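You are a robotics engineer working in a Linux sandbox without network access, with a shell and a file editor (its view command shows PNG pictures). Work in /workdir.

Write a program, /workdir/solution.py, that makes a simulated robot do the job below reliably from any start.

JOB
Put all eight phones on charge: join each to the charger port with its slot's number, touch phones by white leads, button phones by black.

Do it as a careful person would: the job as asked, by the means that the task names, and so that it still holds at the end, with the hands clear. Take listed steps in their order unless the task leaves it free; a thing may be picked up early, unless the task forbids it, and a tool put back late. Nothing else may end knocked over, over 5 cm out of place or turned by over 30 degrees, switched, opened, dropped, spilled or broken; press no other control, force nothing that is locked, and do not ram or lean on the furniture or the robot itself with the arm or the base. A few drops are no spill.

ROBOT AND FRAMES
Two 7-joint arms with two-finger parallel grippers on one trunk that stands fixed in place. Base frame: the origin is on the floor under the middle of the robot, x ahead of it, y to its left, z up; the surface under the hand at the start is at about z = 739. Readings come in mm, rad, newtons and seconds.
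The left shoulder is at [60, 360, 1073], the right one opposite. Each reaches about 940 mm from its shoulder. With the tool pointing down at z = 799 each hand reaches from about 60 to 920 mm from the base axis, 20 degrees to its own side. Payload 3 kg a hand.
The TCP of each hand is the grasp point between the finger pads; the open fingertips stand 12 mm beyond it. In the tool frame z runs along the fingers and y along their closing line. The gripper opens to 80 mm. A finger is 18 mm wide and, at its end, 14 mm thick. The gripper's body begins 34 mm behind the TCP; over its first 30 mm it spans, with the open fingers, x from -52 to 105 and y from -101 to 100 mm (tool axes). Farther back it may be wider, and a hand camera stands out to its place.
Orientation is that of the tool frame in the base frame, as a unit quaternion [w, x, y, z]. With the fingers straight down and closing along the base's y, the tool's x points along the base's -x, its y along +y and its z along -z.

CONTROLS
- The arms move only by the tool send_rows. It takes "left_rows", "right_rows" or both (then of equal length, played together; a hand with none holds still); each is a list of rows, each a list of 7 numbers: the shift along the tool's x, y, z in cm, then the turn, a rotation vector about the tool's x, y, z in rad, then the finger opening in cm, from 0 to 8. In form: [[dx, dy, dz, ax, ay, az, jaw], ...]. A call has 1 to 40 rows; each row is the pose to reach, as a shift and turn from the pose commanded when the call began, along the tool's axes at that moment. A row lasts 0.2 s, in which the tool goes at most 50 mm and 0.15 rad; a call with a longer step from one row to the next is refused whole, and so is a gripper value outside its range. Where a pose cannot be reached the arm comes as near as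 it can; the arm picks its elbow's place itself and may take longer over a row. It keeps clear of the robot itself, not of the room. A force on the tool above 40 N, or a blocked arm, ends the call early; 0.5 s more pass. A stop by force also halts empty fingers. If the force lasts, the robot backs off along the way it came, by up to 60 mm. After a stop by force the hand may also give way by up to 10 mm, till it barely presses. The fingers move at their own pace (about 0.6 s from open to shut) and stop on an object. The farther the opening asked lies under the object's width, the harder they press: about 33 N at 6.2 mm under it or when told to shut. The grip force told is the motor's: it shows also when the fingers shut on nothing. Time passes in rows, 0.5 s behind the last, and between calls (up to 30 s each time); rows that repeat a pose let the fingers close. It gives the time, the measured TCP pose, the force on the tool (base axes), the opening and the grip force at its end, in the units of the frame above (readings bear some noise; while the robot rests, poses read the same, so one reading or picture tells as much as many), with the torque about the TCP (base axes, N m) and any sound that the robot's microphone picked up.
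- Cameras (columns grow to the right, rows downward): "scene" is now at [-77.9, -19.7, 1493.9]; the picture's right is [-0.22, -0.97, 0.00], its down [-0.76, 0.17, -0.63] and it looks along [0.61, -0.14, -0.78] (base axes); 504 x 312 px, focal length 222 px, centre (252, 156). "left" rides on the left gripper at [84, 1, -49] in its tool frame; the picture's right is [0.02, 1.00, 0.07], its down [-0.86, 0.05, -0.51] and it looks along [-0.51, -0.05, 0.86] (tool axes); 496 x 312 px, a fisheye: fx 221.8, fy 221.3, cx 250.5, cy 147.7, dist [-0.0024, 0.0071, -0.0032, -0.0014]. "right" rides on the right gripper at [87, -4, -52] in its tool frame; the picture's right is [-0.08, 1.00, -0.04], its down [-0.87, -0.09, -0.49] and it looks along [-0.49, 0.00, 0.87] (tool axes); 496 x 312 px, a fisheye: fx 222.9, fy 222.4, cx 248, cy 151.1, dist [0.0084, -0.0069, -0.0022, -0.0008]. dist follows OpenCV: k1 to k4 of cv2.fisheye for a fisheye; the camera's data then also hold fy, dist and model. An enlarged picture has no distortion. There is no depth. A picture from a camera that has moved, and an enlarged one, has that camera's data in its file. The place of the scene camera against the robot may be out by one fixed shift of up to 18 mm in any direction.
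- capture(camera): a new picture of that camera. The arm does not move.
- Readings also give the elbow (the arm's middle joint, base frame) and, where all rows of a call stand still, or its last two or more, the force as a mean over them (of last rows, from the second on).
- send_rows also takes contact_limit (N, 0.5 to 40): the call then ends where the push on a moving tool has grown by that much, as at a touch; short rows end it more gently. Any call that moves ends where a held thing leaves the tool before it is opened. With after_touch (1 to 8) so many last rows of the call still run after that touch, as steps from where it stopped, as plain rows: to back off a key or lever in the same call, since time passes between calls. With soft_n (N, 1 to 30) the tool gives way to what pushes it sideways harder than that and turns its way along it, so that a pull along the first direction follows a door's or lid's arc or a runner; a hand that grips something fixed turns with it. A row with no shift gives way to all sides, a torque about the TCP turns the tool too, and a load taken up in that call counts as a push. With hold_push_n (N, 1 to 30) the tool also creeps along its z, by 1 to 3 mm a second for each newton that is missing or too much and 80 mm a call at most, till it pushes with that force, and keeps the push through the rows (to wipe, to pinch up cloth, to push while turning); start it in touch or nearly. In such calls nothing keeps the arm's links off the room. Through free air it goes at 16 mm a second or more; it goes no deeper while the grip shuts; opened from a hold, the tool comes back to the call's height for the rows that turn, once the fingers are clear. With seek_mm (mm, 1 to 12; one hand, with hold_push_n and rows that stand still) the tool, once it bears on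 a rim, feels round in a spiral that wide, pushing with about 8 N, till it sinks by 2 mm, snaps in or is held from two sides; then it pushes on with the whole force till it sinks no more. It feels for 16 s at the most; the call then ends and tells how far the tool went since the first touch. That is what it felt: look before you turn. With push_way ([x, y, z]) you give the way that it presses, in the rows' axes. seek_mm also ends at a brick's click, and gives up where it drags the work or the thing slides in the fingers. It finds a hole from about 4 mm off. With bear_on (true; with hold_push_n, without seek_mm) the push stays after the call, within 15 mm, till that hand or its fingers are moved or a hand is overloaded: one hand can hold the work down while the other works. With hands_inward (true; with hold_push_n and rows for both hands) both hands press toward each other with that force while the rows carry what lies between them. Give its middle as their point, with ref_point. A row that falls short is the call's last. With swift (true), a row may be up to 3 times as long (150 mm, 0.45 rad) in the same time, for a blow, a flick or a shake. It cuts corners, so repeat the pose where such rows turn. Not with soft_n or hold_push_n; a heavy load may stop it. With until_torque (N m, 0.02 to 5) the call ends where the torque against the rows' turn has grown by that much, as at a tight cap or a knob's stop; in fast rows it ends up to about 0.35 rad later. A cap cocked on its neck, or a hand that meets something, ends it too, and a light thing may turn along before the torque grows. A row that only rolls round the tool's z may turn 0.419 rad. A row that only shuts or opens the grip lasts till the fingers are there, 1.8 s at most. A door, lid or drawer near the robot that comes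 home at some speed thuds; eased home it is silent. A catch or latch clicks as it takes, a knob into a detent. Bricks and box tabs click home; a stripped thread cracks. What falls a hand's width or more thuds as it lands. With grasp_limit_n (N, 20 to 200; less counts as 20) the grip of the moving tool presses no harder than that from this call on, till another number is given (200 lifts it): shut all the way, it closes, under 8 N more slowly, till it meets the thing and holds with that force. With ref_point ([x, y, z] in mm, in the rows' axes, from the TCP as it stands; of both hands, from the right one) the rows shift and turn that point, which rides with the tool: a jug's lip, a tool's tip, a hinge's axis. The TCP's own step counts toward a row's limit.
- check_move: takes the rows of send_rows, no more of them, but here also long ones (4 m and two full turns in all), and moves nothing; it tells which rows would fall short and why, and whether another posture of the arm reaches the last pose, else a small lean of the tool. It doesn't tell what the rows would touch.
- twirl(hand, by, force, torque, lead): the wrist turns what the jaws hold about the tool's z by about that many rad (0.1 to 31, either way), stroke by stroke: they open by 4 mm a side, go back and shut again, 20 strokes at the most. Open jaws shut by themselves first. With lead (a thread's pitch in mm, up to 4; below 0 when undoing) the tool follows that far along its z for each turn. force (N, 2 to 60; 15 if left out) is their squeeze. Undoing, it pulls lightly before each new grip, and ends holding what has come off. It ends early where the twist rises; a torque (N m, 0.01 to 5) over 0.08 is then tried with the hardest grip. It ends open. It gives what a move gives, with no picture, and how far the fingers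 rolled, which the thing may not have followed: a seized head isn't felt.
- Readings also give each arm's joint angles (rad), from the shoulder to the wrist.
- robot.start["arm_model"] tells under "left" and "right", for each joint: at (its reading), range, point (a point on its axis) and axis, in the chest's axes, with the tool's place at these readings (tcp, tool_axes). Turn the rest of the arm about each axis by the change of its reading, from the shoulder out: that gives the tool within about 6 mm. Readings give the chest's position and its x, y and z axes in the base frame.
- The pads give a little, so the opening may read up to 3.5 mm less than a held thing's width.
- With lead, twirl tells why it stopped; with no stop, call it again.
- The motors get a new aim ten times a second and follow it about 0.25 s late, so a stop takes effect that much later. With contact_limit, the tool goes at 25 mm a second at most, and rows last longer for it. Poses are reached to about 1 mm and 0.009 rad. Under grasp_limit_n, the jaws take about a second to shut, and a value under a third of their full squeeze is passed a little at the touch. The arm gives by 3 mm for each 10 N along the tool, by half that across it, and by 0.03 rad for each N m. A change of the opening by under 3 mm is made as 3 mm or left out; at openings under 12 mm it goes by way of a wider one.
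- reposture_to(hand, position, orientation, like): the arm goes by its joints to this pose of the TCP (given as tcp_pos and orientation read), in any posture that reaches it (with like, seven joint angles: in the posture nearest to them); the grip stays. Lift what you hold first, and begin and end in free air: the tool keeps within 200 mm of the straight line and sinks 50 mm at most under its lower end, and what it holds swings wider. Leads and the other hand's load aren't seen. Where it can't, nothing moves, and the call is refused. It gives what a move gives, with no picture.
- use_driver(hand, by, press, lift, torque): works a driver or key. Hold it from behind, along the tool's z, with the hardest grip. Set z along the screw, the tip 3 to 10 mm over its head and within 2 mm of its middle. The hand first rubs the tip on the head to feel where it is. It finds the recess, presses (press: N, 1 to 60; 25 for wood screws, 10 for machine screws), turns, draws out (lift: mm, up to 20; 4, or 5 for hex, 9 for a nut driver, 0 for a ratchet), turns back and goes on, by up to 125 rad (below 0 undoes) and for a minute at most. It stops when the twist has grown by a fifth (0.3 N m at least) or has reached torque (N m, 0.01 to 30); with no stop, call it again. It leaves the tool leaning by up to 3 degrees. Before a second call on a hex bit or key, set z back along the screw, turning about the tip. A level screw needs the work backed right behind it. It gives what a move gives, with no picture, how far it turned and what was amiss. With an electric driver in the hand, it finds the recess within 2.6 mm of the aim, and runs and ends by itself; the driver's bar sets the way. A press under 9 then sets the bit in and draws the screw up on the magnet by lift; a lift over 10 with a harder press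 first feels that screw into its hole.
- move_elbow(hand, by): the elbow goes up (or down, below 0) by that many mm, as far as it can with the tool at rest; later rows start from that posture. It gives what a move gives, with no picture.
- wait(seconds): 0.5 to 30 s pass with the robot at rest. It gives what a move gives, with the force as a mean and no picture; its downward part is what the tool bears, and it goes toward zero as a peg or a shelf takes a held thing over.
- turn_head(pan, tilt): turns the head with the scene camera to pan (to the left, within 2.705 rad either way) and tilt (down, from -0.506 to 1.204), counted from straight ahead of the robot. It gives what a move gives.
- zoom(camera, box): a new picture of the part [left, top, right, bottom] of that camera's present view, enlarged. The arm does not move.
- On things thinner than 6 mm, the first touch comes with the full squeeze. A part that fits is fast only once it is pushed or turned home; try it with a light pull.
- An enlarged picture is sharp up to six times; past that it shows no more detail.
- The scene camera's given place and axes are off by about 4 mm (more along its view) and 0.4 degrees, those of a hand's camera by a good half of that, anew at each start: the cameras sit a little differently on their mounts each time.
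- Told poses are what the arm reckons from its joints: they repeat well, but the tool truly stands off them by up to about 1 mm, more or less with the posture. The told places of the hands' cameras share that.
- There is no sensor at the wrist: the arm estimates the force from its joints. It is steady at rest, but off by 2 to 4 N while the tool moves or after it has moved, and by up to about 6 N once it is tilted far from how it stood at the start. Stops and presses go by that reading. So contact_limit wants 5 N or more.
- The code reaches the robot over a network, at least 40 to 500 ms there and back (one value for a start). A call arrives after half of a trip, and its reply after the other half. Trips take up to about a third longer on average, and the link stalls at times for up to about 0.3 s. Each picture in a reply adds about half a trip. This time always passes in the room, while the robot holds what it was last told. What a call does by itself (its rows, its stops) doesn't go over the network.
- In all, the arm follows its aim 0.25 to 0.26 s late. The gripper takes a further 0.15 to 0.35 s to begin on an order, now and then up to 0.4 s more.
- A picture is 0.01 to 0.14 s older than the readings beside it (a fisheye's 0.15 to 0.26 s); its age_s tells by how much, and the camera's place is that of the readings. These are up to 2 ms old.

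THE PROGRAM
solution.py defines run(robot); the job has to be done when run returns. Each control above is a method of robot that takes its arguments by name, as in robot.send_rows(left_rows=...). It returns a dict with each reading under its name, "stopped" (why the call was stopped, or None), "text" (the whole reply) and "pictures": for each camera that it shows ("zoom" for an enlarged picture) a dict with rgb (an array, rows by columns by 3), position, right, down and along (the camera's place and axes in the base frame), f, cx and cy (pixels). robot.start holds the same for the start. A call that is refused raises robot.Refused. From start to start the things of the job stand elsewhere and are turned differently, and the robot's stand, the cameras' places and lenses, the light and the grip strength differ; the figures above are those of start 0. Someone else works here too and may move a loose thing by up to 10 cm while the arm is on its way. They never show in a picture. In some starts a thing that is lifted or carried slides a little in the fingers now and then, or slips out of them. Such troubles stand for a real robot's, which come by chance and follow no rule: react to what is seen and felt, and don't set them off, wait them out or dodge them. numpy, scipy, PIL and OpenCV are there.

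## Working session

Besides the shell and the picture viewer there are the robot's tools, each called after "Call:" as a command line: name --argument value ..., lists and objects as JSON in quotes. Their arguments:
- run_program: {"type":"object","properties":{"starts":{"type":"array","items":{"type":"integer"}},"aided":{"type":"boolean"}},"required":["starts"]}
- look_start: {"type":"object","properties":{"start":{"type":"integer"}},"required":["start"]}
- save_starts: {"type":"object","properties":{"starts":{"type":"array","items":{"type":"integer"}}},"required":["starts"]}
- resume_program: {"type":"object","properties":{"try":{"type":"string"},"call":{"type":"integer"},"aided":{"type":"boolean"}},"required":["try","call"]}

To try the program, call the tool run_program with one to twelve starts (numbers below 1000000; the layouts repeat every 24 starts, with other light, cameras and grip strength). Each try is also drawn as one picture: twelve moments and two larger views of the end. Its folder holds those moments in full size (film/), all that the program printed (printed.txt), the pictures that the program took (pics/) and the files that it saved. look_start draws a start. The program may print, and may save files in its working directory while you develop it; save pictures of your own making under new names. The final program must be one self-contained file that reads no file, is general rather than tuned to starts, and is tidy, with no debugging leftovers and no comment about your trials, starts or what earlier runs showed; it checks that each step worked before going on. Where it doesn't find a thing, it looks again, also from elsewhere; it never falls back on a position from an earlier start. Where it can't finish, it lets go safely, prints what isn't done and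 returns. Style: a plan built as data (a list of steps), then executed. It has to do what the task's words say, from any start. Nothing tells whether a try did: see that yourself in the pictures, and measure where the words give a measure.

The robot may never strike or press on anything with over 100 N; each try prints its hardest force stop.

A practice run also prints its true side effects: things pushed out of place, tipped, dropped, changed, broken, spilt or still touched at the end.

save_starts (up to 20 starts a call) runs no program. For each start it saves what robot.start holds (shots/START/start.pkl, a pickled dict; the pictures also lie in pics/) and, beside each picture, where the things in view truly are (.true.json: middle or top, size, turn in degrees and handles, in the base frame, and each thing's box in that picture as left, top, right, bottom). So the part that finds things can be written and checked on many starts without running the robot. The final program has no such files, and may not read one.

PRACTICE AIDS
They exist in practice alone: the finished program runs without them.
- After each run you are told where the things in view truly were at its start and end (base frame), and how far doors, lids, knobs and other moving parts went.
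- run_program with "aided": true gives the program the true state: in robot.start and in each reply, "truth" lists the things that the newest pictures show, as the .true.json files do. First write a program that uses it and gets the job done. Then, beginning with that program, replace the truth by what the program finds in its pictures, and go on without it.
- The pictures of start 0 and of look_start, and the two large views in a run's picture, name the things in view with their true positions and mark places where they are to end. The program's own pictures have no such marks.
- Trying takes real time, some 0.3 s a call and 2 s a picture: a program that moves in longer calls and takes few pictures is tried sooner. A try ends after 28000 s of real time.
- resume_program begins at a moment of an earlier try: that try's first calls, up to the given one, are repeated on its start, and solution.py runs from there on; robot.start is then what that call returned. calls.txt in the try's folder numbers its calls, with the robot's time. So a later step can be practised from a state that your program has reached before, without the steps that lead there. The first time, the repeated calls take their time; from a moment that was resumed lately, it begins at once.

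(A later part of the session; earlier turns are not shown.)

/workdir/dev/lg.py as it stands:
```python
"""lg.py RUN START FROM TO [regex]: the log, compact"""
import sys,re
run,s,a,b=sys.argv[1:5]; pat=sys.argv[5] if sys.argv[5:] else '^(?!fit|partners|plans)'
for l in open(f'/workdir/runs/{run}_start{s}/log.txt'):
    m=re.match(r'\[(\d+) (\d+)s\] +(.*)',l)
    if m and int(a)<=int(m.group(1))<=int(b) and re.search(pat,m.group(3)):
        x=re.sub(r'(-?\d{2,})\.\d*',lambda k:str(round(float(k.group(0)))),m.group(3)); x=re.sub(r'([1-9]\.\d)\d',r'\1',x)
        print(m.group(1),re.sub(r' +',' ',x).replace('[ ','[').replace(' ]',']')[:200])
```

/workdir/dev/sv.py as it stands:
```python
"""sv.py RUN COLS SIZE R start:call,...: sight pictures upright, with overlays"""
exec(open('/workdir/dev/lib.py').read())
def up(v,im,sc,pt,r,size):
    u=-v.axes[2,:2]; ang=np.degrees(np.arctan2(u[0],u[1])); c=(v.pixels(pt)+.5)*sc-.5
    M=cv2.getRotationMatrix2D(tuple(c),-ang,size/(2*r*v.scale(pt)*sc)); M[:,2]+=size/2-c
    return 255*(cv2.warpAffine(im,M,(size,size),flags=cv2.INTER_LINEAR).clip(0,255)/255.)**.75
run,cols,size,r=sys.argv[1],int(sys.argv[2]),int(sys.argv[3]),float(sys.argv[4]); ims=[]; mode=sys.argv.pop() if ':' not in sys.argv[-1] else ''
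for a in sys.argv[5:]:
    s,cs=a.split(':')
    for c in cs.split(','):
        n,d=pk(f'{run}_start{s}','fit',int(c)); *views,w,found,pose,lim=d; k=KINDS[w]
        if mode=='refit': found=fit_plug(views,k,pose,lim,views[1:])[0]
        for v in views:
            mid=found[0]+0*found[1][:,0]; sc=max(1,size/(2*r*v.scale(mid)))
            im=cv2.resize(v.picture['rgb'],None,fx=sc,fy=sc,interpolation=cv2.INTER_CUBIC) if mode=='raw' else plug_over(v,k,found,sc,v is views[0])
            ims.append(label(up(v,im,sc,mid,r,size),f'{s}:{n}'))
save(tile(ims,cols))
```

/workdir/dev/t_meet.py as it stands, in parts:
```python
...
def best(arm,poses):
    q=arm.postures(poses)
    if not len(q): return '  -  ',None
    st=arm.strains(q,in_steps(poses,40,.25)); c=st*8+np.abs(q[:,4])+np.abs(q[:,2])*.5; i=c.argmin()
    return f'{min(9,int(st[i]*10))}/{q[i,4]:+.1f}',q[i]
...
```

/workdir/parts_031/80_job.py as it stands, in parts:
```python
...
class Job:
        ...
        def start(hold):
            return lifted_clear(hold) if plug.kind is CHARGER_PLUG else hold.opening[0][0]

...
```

View /workdir/pics/a.png

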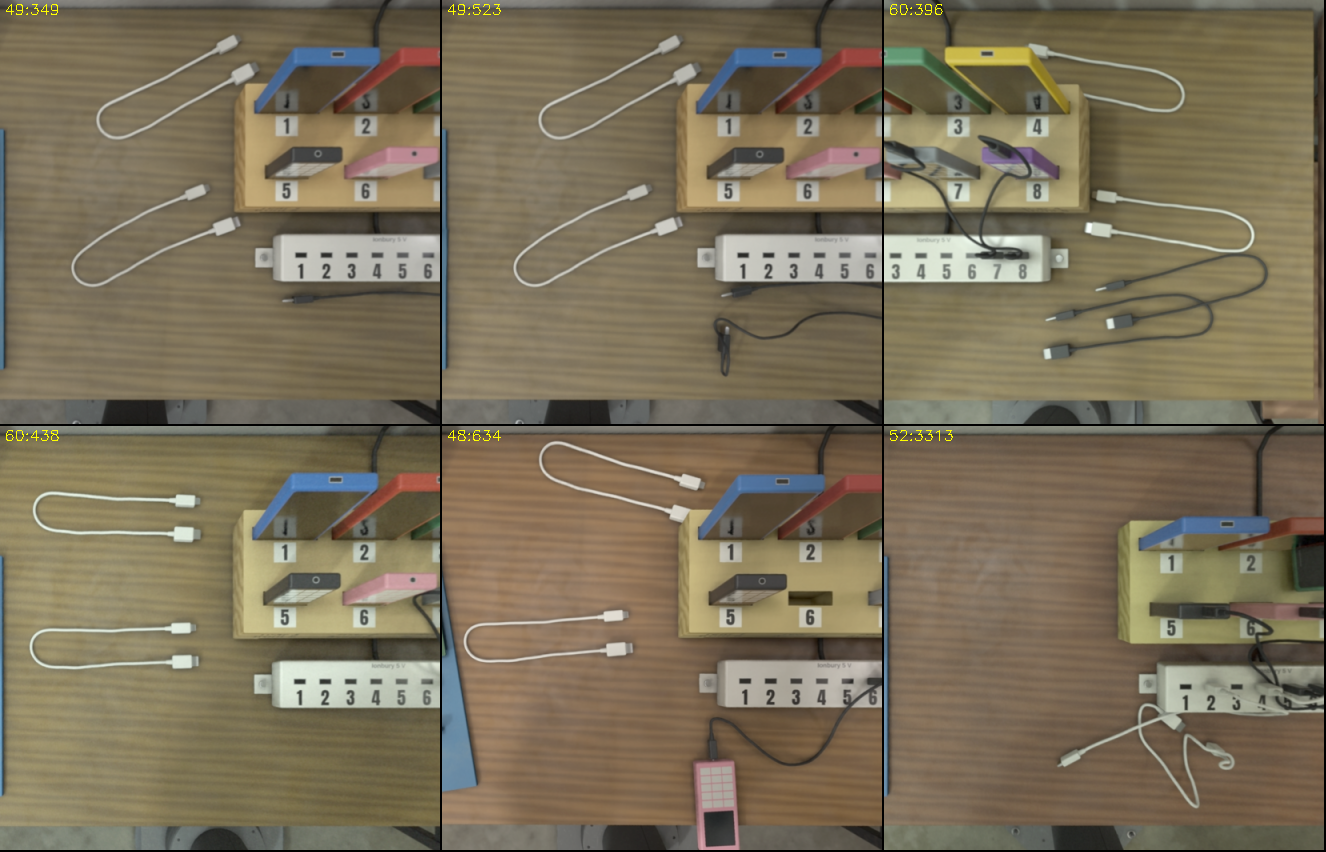

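```bash
cd /workdir && python dev/probes.py 16 031; python dev/lg.py 031 58 850 930 "^(fit|probe|push|no snap|RESI|ASK|closed|rock)"| cut -c1-130; python dev/sv.py 031 6 225 30 58:866,870,886,890 54:700,704 54:1730,1733,1745
```

```text
031 52 680 16 15.2 |0.1 >0.2/19 m36 m50 m46 m47 |2.5 >8.1/20  2 ok
031 54 677 16 15.0 |0.8 >0.8/20 m32 m48 m30 m45 |0.9 >0.9/20 m42 m51 m32 m39 |0.1 >0.1/20 m28 m50 m29 m48 ... 7 ok
031 54 1600 16 15.2 |-1.6 m23 m37 m27 m41 m22 m42 m22 m42 |2.9 >8.8/13  2 ok
031 58 843 16 15.1 |0.7 >1.2/19 r >1.5/30 m47 m52 m47 m49 |0.3 >0.4/15 m46 m50 m48 m50 |0.4 >0.4/16 m48 m51 m46 m49 ... 9 FAIL
031 58 1134 16 15.1 |0.3 >1.2/13 m44 m52 m41 m48 |0.2 >0.3/15 m45 m50 m43 m50 |-0.4 >0.2/15 m48 m49 m44 m48 ... 9 FAIL
031 58 1366 16 15.1 |-0.2 >1.2/12 m47 m49 m42 m49 |-0.2 >-0.1/12 m44 m50 m39 m47 |-0.0 >-0.0/16 m45 m50 m42 m48 ... 9 FAIL
031 58 1639 16 15.3 |0.3 >0.3/15 m43 m49 m42 m45 |0.3 >0.3/14 m43 m51 m42 m46 |0.2 m44 m50 m41 m47 ... 7 ok
031 58 1966 16 15.3 |2.6 >3.0/15 r >7.5/23  1 press
{'16': [100, 8], '9.50': [48, 6], '12.50': [52, 12]}
867 fit 866 16 0.81 [0.13 -0.67 0.] [0. 0. -0.63]
867 fit 866 16 0.75 [0.7 0.1 -0.71] [0. -3.2 0.38]
871 fit 870 16 0.88 [-0.6 0.24 0.] [0. 0. -0.28]
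871 fit 870 16 0.85 [0.9 -0.01 0.24] [0. -2.4 0.13]
877 probe (0, 0) 0.66 [-0.75 7.1 10] [-0.49 1.8 -0.66]
878 push 1.2 [-1.6 -0.17 14] 15
879 push 1.2 [-2. -0.16 19] 15
880 rock [0. 1. 0.] 1.3 [-2.3 1.3 18]
881 rock [-0. -1. -0.] 1.5 [-1.7 3.3 19]
882 rock [1. 0. 0.] 1.5 [-2.4 2.4 18]
883 rock [-1. -0. -0.] 1.3 [-5.0 1.1 22]
884 rock [0. 0. 0.] 1.4 [-2.3 1.9 19]
885 push 1.4 [-3.8 0.88 24] 15
886 push 1.5 [-4.4 1. 30] 15
887 no snap, sunk 0.07 0.07 [-0.07 0.92 -0.07]
892 fit 891 16 0.86 [-1.2 -0.38 0.] [0. 0. -0.31]
892 fit 891 16 0.77 [-0.14 0.05 -0.63] [0. 2.7 0.01]
896 fit 895 16 0.87 [0.11 0.11 0.] [0. 0. -0.16]
896 fit 895 16 0.85 [0.13 0.05 0.17] [0. -0.72 0.21]
902 probe (0, 0) 0.29 [-2.8 4.1 9.1] [-0.97 2.3 -0.29]
903 push 0.39 [-4.3 1.5 15] 15
904 no snap, sunk -1.1 -1.1 [-0.09 0.73 1.1]
909 fit 908 16 0.87 [-0.13 0.07 0.] [0. 0. 0.18]
909 fit 908 16 0.78 [-0.02 0.01 -0.03] [-0. 0.5 0.]
913 fit 912 16 0.91 [0.01 -0.07 -0.] [0. 0. -0.06]
913 fit 912 16 0.87 [0.02 0. 0.09] [-0. -0.04 0.03]
919 probe (0, 0) 0.38 [1.2 3.4 11] [-0.73 2.4 -0.38]
920 push 0.38 [-0.19 0.3 16] 15
921 no snap, sunk -1.0 -1.0 [-0.48 1.2 1.0]
926 fit 925 16 0.88 [0.2 0. 0.] [0. 0. 0.15]
926 fit 925 16 0.80 [0.06 -0.02 0.33] [-0. -2.1 -0.03]
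930 fit 929 16 0.89 [0.15 0.02 0.] [0. 0. -0.15]
930 fit 929 16 0.90 [-0.2 0.06 0.24] [0. 2.8 0.13]
```

View /workdir/pics/a.png

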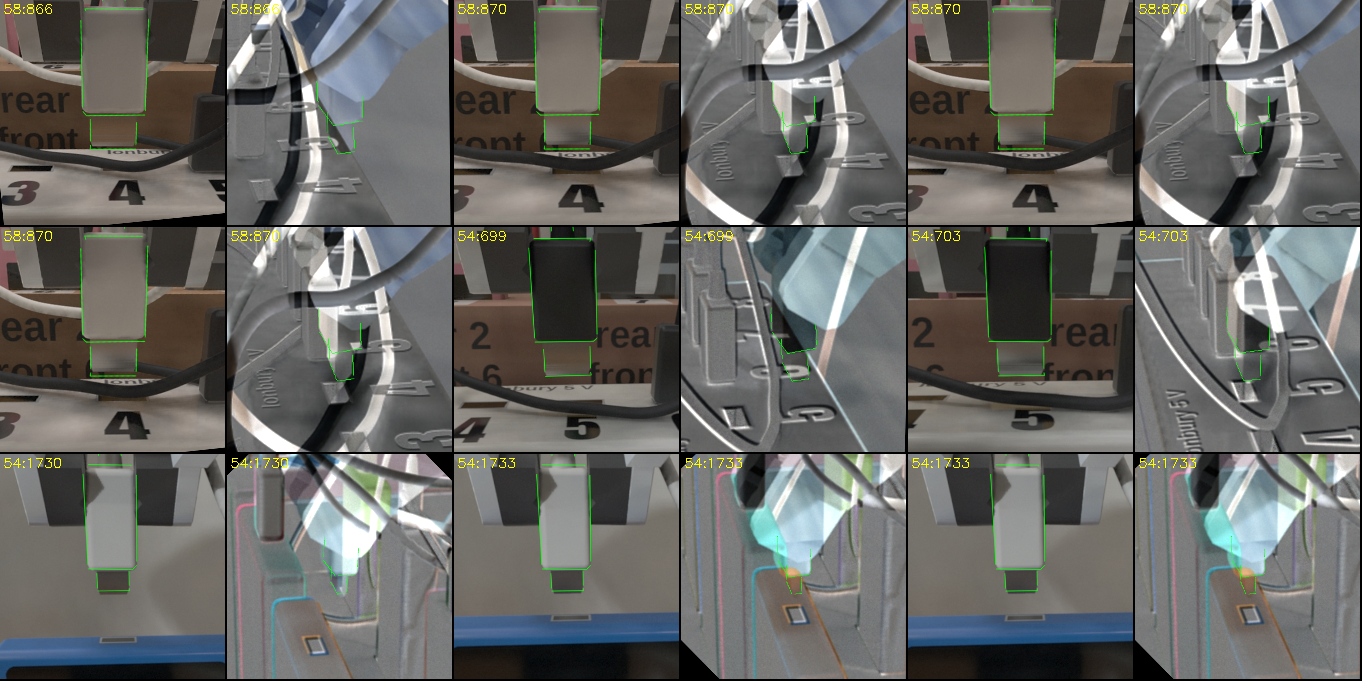

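```bash
cd /workdir && python dev/lg.py 031 58 930 1810 "^(probe|SEAT|SETB)"| cut -c1-130;  python dev/lg.py 031 54 700 830 "^(probe|SEAT|SETB|no snap)"| cut -c1-130; python dev/lg.py 031 54 1725 1840 "^(probe|SEAT|SETB|mouth)"| cut -c1-130; python dev/sv.py 031 4 335 33 58:891,895 58:1200 58:1775 54:738 54:805 raw
```

```text
936 probe (1.3, 0) -0.01 [-2.2 -1.2 12] [2.0 -1.0 0.01]
953 probe (-1.3, 0) 0.79 [-1.5 2.3 7.2] [-2.2 2.0 -0.79]
970 probe (0, 1.3) -0.24 [-2.2 -4.1 14] [0.37 -0.81 0.24]
986 probe (0, -1.3) 1.0 [3.0 1.1 11] [1.0 -1.5 -1.0]
1003 probe (2.6, 0) 0.25 [0.04 -2.6 11] [3.2 -1.3 -0.25]
1020 probe (-2.6, 0) 0.20 [-0.33 3.2 14] [-3.2 0.13 -0.2]
1023 SETBACK the plug does not go in
1168 probe (0, 0) 0.31 [2.4 -0.85 11] [1.0 -1.7 -0.31]
1185 probe (0, 0) 0.19 [-1.7 3.0 11] [-0.96 1.6 -0.19]
1202 probe (0, 0) -0.41 [1.1 5.4 11] [-0.21 1.4 0.41]
1219 probe (1.3, 0) 0.48 [-1.8 -3.2 7.4] [2.6 -1.9 -0.48]
1236 probe (-1.3, 0) 0.43 [-3.3 0.17 10] [-2.6 -1.0 -0.43]
1253 probe (0, 1.3) 0.37 [0.22 1.1 11] [-0.23 2.2 -0.37]
1270 probe (0, -1.3) -0.94 [-1.0 1.5 14] [0.26 -1.9 0.94]
1286 probe (2.6, 0) 0.00 [0.38 -1.1 11] [3.3 0.75 -0.]
1303 probe (-2.6, 0) 0.55 [-2.7 -0.94 9.6] [-3.7 -0.81 -0.55]
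1307 SETBACK the plug does not go in
1399 probe (0, 0) -0.24 [4.8 1. 9.4] [0.84 0.75 0.24]
1416 probe (0, 0) -0.25 [0.27 3.2 12] [-0.07 1.1 0.25]
1433 probe (0, 0) -0.01 [-2.4 1.8 12] [-1.2 1.8 0.01]
1450 probe (1.3, 0) 0.24 [-1.4 3.8 11] [0.6 2.1 -0.24]
1467 probe (-1.3, 0) 0.67 [-2.2 2.3 12] [-1.7 1.6 -0.67]
1484 probe (0, 1.3) 0.39 [-1.1 -0.98 14] [0.24 1.4 -0.39]
1500 probe (0, -1.3) -0.00 [0.97 2.9 9.9] [0.01 0.65 0.]
1517 probe (2.6, 0) -0.91 [-0.48 1.0 14] [2.2 1. 0.91]
1533 probe (-2.6, 0) 0.42 [-2.7 1.4 10] [-2.8 0.64 -0.42]
1537 SETBACK the plug does not go in
1673 probe (0, 0) 0.30 [-5.9 2.7 10] [-1.0 1.9 -0.3]
1690 probe (0, 0) 0.30 [-0.85 2.2 11] [-0.42 1.5 -0.3]
1707 probe (0, 0) 0.17 [-5.1 3.7 14] [-0.66 1.9 -0.17]
1723 probe (1.3, 0) 0.45 [1.6 1.7 13] [1.3 0.79 -0.45]
1739 probe (-1.3, 0) -0.40 [-0.85 2.2 12] [-0.9 1.1 0.4]
1756 probe (0, 1.3) 0.79 [2.3 1.0 11] [1.8 0.64 -0.79]
1773 probe (0, -1.3) 0.31 [2.0 1.4 11] [0.86 -1.0 -0.31]
1776 SEATED 16 (0, -1.3) 9.3 7.9 [0.41 -0.22 -9.3]
710 probe (0, 0) 0.85 [-1.9 1.1 11] [-0.59 -0.49 -0.85]
712 no snap, sunk 0.88 0.88 [-0.54 -0.49 -0.88]
727 probe (0, 0) 0.94 [-2.3 0.3 10] [-0.67 -0.54 -0.94]
729 no snap, sunk 0.96 0.96 [-0.62 -0.56 -0.96]
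744 probe (0, 0) 0.11 [-0.19 1.9 13] [0.36 0.53 -0.11]
746 no snap, sunk 0.16 0.16 [0.06 0.44 -0.16]
761 probe (1.3, 0) 0.91 [-1.1 -1.0 10] [1.0 -0.36 -0.91]
763 no snap, sunk 0.54 0.54 [1.2 -0.06 -0.54]
778 probe (-1.3, 0) -0.09 [0.06 1. 13] [-2.1 0.5 0.09]
779 no snap, sunk -0.17 -0.17 [-2.0 0.43 0.17]
794 probe (0, 1.3) -0.12 [-0.94 0.86 13] [0.48 1.3 0.12]
796 no snap, sunk -0.09 -0.09 [0.43 1.3 0.09]
811 probe (0, -1.3) 2.9 [-3.0 -1.3 8.3] [-0.32 -1.2 -2.9]
814 SEATED 16 (0, -1.3) 7.6 17 [-0.32 -1.0 -7.6]
1731 mouth [0. 0. 0.] 0.47
1731 mouth [0.02 0.79 -1.6] 0.57
1734 mouth [0. 0. 0.] 0.48
1734 mouth [0.08 0.8 -1.6] 0.56
1740 probe (0, 0) -0.40 [-0.59 -0.33 9.3] [0.94 0.92 0.4]
1747 mouth [0. 0. 0.] 0.48
1747 mouth [-0.42 0.91 -1.7] 0.58
1750 mouth [0. 0. 0.] 0.47
1750 mouth [-0.39 0.94 -1.7] 0.57
1756 probe (0, 0) -0.13 [0.69 0.23 10] [-0.29 0.38 0.13]
1763 mouth [0. 0. 0.] 0.48
1763 mouth [-0.17 0.75 -1.4] 0.57
1766 mouth [0. 0. 0.] 0.45
1766 mouth [-0.19 0.74 -1.4] 0.56
1772 probe (0, 0) -0.18 [-0.45 -1.1 9.7] [0.61 0.14 0.18]
1779 mouth [0. 0. 0.] 0.48
1779 mouth [-0.13 0.75 -1.5] 0.58
1782 mouth [0. 0. 0.] 0.47
1782 mouth [-0.16 0.76 -1.5] 0.56
1788 probe (1.3, 0) -0.19 [-1.2 -1.0 11] [1.9 -0.14 0.19]
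1795 mouth [0. 0. 0.] 0.49
1795 mouth [-0.22 0.76 -1.4] 0.57
1798 mouth [0. 0. 0.] 0.46
1798 mouth [-0.18 0.75 -1.4] 0.56
1804 probe (-1.3, 0) 0.90 [2.7 0.42 12] [-1.4 0.21 -0.9]
1811 mouth [0. 0. 0.] 0.48
1811 mouth [0.08 0.72 -1.5] 0.57
1814 mouth [0. 0. 0.] 0.18
1814 mouth [0.04 0.74 -1.5] 0.57
1820 probe (0, 1.3) 0.33 [-0.33 -1.7 7.8] [-0.26 1.7 -0.33]
1827 mouth [0. 0. 0.] 0.48
1827 mouth [-0.12 0.72 -1.4] 0.58
1830 mouth [0. 0. 0.] 0.28
1830 mouth [0.02 0.73 -1.5] 0.56
1836 probe (0, -1.3) 1.4 [-1.5 2.7 7.7] [-0.01 -0.9 -1.4]
1840 SEATED 12 (0, -1.3) 6.0 19 [0.52 -1.0 -6.0]
```

View /workdir/pics/a.png

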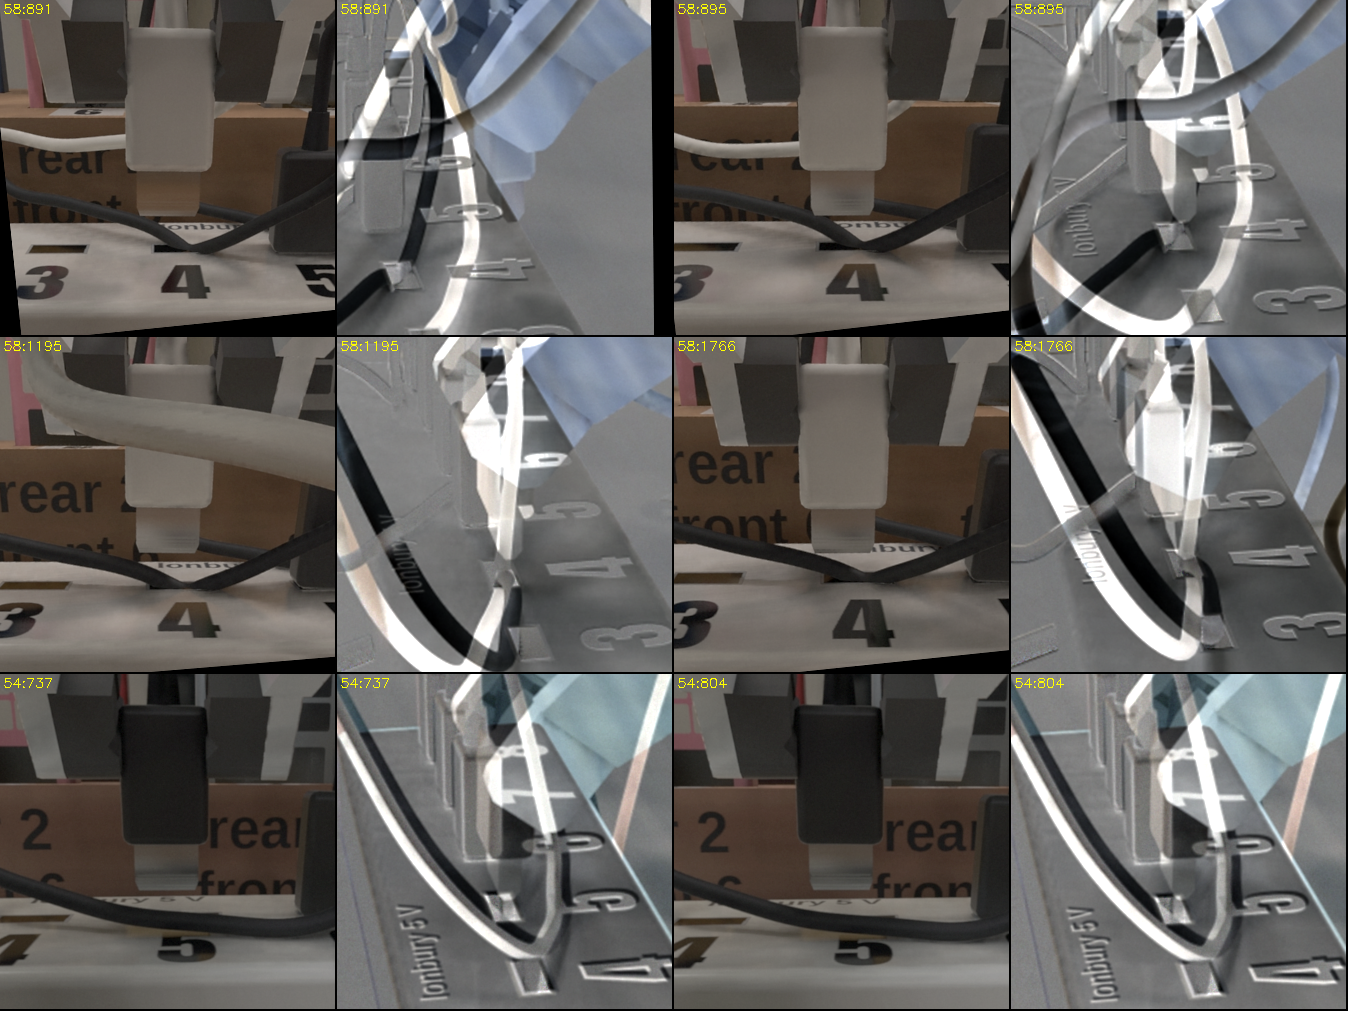

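```bash
cd /workdir && cat parts/60_station.py; cat dev/land.py; python dev/land.py 2>&1 | tail -15; cat > dev/mouth.py <<'EOF'
import sys,glob,re
for f in sorted(glob.glob(f'/workdir/runs/{sys.argv[1]}_start*/log.txt')):
    s=re.findall(r'start(\d+)',f)[0]; out=[]; k=0; best=None
    for l in open(f):
        x=re.sub(r'^\[.*?\] +','',l); w=x.split() or ['']; nums=[float(v) for v in re.findall(r'-?\d+\.?\d*(?:e[-+]\d+)?',x)]
        if w[0]=='watch': k=0; best=[]; fresh=True
        elif w[0]=='mouth':
            if k%2==0: best.append(nums)
            k+=1
        elif w[0]=='probe' and fresh: fresh=False; out.append(f'{best[-1][1]*10:.0f}' if max(b[3] for b in best)>.5 else '_')
    print(s,' '.join(out[:18]))
EOF
python dev/mouth.py 031
```

```text
# ---------------------------------------------------------------- finding the station

def find_station(robot, arms):
    """Find the charger with the head's camera, turning the head if need be."""
    pan, tilt = robot.start["head pan, tilt"]
    size = vec(*robot.start["pictures"]["scene"]["rgb"].shape[1::-1])
    box = np.r_[size // 4, 3 * size // 4].astype(int).tolist()
    for aside, lower in ((0, 0), (0.4, 0), (-0.4, 0), (0, 0.25), (0, -0.25), (0.8, 0), (-0.8, 0)):
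        if aside or lower:
            robot.turn_head(pan=pan + aside, tilt=min(tilt + lower, 1.2))
        view = View(robot.zoom(camera="scene", box=box)["pictures"]["zoom"], BASE)
        likeness, frame = match_charger(view, vec(500, -50, BENCH_HEIGHT), (220, 450),
                                        np.radians(span(24, 3)), [0], 3)
        if likeness > 0.65:
            for arm in arms:
                arm.set_frame(frame)
            return
    raise Setback("the charger is nowhere to be seen")


def find_rim(view, place, rim, limits):
    """Where the mouth of a port or socket shows near its place, and how plainly."""
    shift, score = fit_outline([view], lambda view, shifts: place + rim + shifts[:, None, None], limits, limits.max())
    return place + shift, score


def sight_station(arm):
    """Pictures of the ports and sockets with the hand turned several ways."""
    stands = [(vec(20, 0, 290), attitude(np.pi, 0.2)), (vec(60, 0, 260), attitude(np.pi, 0)),
              (vec(110, 0, 270), attitude(arm.side * 1.9, 0.3)),
              (vec(110, 0, 270), attitude(-arm.side * 1.9, 0.3)),
              (vec(30, 0, 250), attitude(np.pi, -0.6))]
    sights = [(CHARGER_TOP * EZ, 130), (vec(128, 88, 144), 85), (vec(128, -88, 144), 85)]
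    likeness, pictures = 0.0, []
    arm.other.park()
    for stand in stands:
        if not any(arm.travel(arm.postures([shifted(stand, aside * arm.side * EY)]), FIXTURES)
                   for aside in (0, 50, 100, 150)):
            continue
        if likeness < 0.65:
            likeness, frame = match_charger(arm.look(CHARGER_TOP * EZ, 190), 0 * EZ, (50, 50),
                                            np.radians(span(4, 0.5)), span(21, 3), 2)
            arm.set_frame(nested(arm.frame, frame) if likeness >= 0.65 else arm.frame)
        else:
            pictures += [arm.look(middle, radius).picture for middle, radius in sights
                         if unit(arm.camera_place - middle)[2] > 0.55]
    return pictures


def fit_station(arms, pictures, reach):
    """Fit the bench frame and the seats of the hands' cameras to the ports and sockets.

    Returns the places of the sockets and the usual miss.
    """
    first_frame, sightings = arms[-1].frame, []
    for hand, arm in enumerate(arms):
        for picture in pictures[hand]:
            view = View(picture, arm.frame, arm.mount_error)
            for index, (place, rim) in enumerate(LANDMARKS):
                if view.shows(place, 25) and unit(view.place - place)[2] > 0.55:
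                    found, score = find_rim(view, place, rim, vec(reach, reach, 0))
                    if score > 0.4:
                        sightings.append((hand, picture, index, view.pixels(found), view.scale(found)))
        if sum(sighting[0] == hand for sighting in sightings) < 12:
            raise Setback(f"the {arm.name} hand sees too little of the station")

    def misfit(values):
        frame = nested(first_frame, (values[:3], turn(EZ * values[3] / 300)))
        mount_errors = values[4:16].reshape(2, 6) / (1, 1, 1, 300, 300, 300)
        places = np.array([place for place, _ in LANDMARKS])
        places[8:] = places[8:] @ turn(EZ * values[16] / 300) + values[17:]
        misses = [(View(picture, frame, mount_errors[hand]).pixels(places[index]) - pixel) / scale
                  for hand, picture, index, pixel, scale in sightings]
        doubts = values[4:] * np.r_[([0.25] * 3 + [0.5] * 3) * 2, [0.8] * 4]
        return np.r_[np.ravel(misses), doubts], frame, mount_errors, places

    best = least_squares(lambda values: misfit(values)[0], np.zeros(20), loss="soft_l1", f_scale=0.3)
    misses, frame, mount_errors, places = misfit(best.x)
    for arm, arm.mount_error in zip(arms, mount_errors):
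        arm.set_frame(frame)
    note("calibrated", len(sightings), np.median(np.abs(misses)), (np.abs(misses) > 1.5).sum(), best.x, frame[0], rotvec_of(frame[1])[2])  # dev
    return dict(zip(SOCKETS, places[8:])), np.median(np.abs(misses))


def calibrate(arms):
    """Settle the bench frame with the hands' cameras; returns the places of the sockets."""
    pictures = [sight_station(arm) for arm in arms]
    fit_station(arms, pictures, 9)
    sockets, miss = fit_station(arms, pictures, 3)
    if miss > 0.7:
        raise Setback("the pictures of the station do not agree")
    return sockets


import glob,re,sys,numpy as np
D={}
for f in sorted(glob.glob(f'/workdir/runs/{sys.argv[1]}_start*/log.txt')):
    aim=None
    for l in open(f):
        if 'STEP connect' in l: n=int(l.split()[-1])
        m=re.search(r'far end \[(.*?)\]',l)
        if m: aim=np.array(m[1].split(),float)
        m=re.search(r'free end \[(.*?)\] (\S+)',l)
        if m and aim is not None:
            p=np.array(m[1].split(),float); D.setdefault(n,[]).append(f'{aim[0]:.0f},{aim[1]:.0f}>{p[0]:.0f},{p[1]-aim[1]:.0f},{float(m[2]):.0f}'); aim=None
for n in D: print(n,' '.join(D[n]))
Traceback (most recent call last):
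  File "/workdir/dev/land.py", line 3, in <module>
    for f in sorted(glob.glob(f'/workdir/runs/{sys.argv[1]}_start*/log.txt')):
                                               ~~~~~~~~^^^
IndexError: list index out of range
48 5 10 5 3 5 17 3 _ _ _ _ 1 7 2 13 _ _ -3
49 1 4 -1 1 1 -20 2 11 _ 6 2 5 -1 3
51 -1 6 2 _ 4 0 _ -3 -2 3 -8 _ 0 _ -3 1 _
52 0 1 5 0 1 -5 -1 -0 _ 2 3 -2 _ _ _ _ 6 4
53 -0 -3 3 -0 -1 -1 -1 -2 0 -4 1 -8 1 -7 3 -8
54 -3 -3 -3 _ -3 -9 _ -7 -8 _ -10 _ -3 _ _ _
55 0 3 -1 2 1 2 -2 1 _ _ -0 4 -3 _ -2 _
57 -6 -4 _ -2 -5 -2 -6 -1 -5 _ -6 -1 -7 _ _ _
58 _ -0 -2 0 -4 -2 _ -3 _ _ _ _ -3 -3 _ -3 -2 -3
59 -7 -3 -8 -3 -7 -2 _ -0 -9 3 -9 5 -9 _ -7 _
60 4 6 3 1 _ 3 4 _ 1 -0 4 1 2 _
61 _ -4 0 -5 -3 1 -2 -3 0 -7 -4 -3 0 -4 2 _
```

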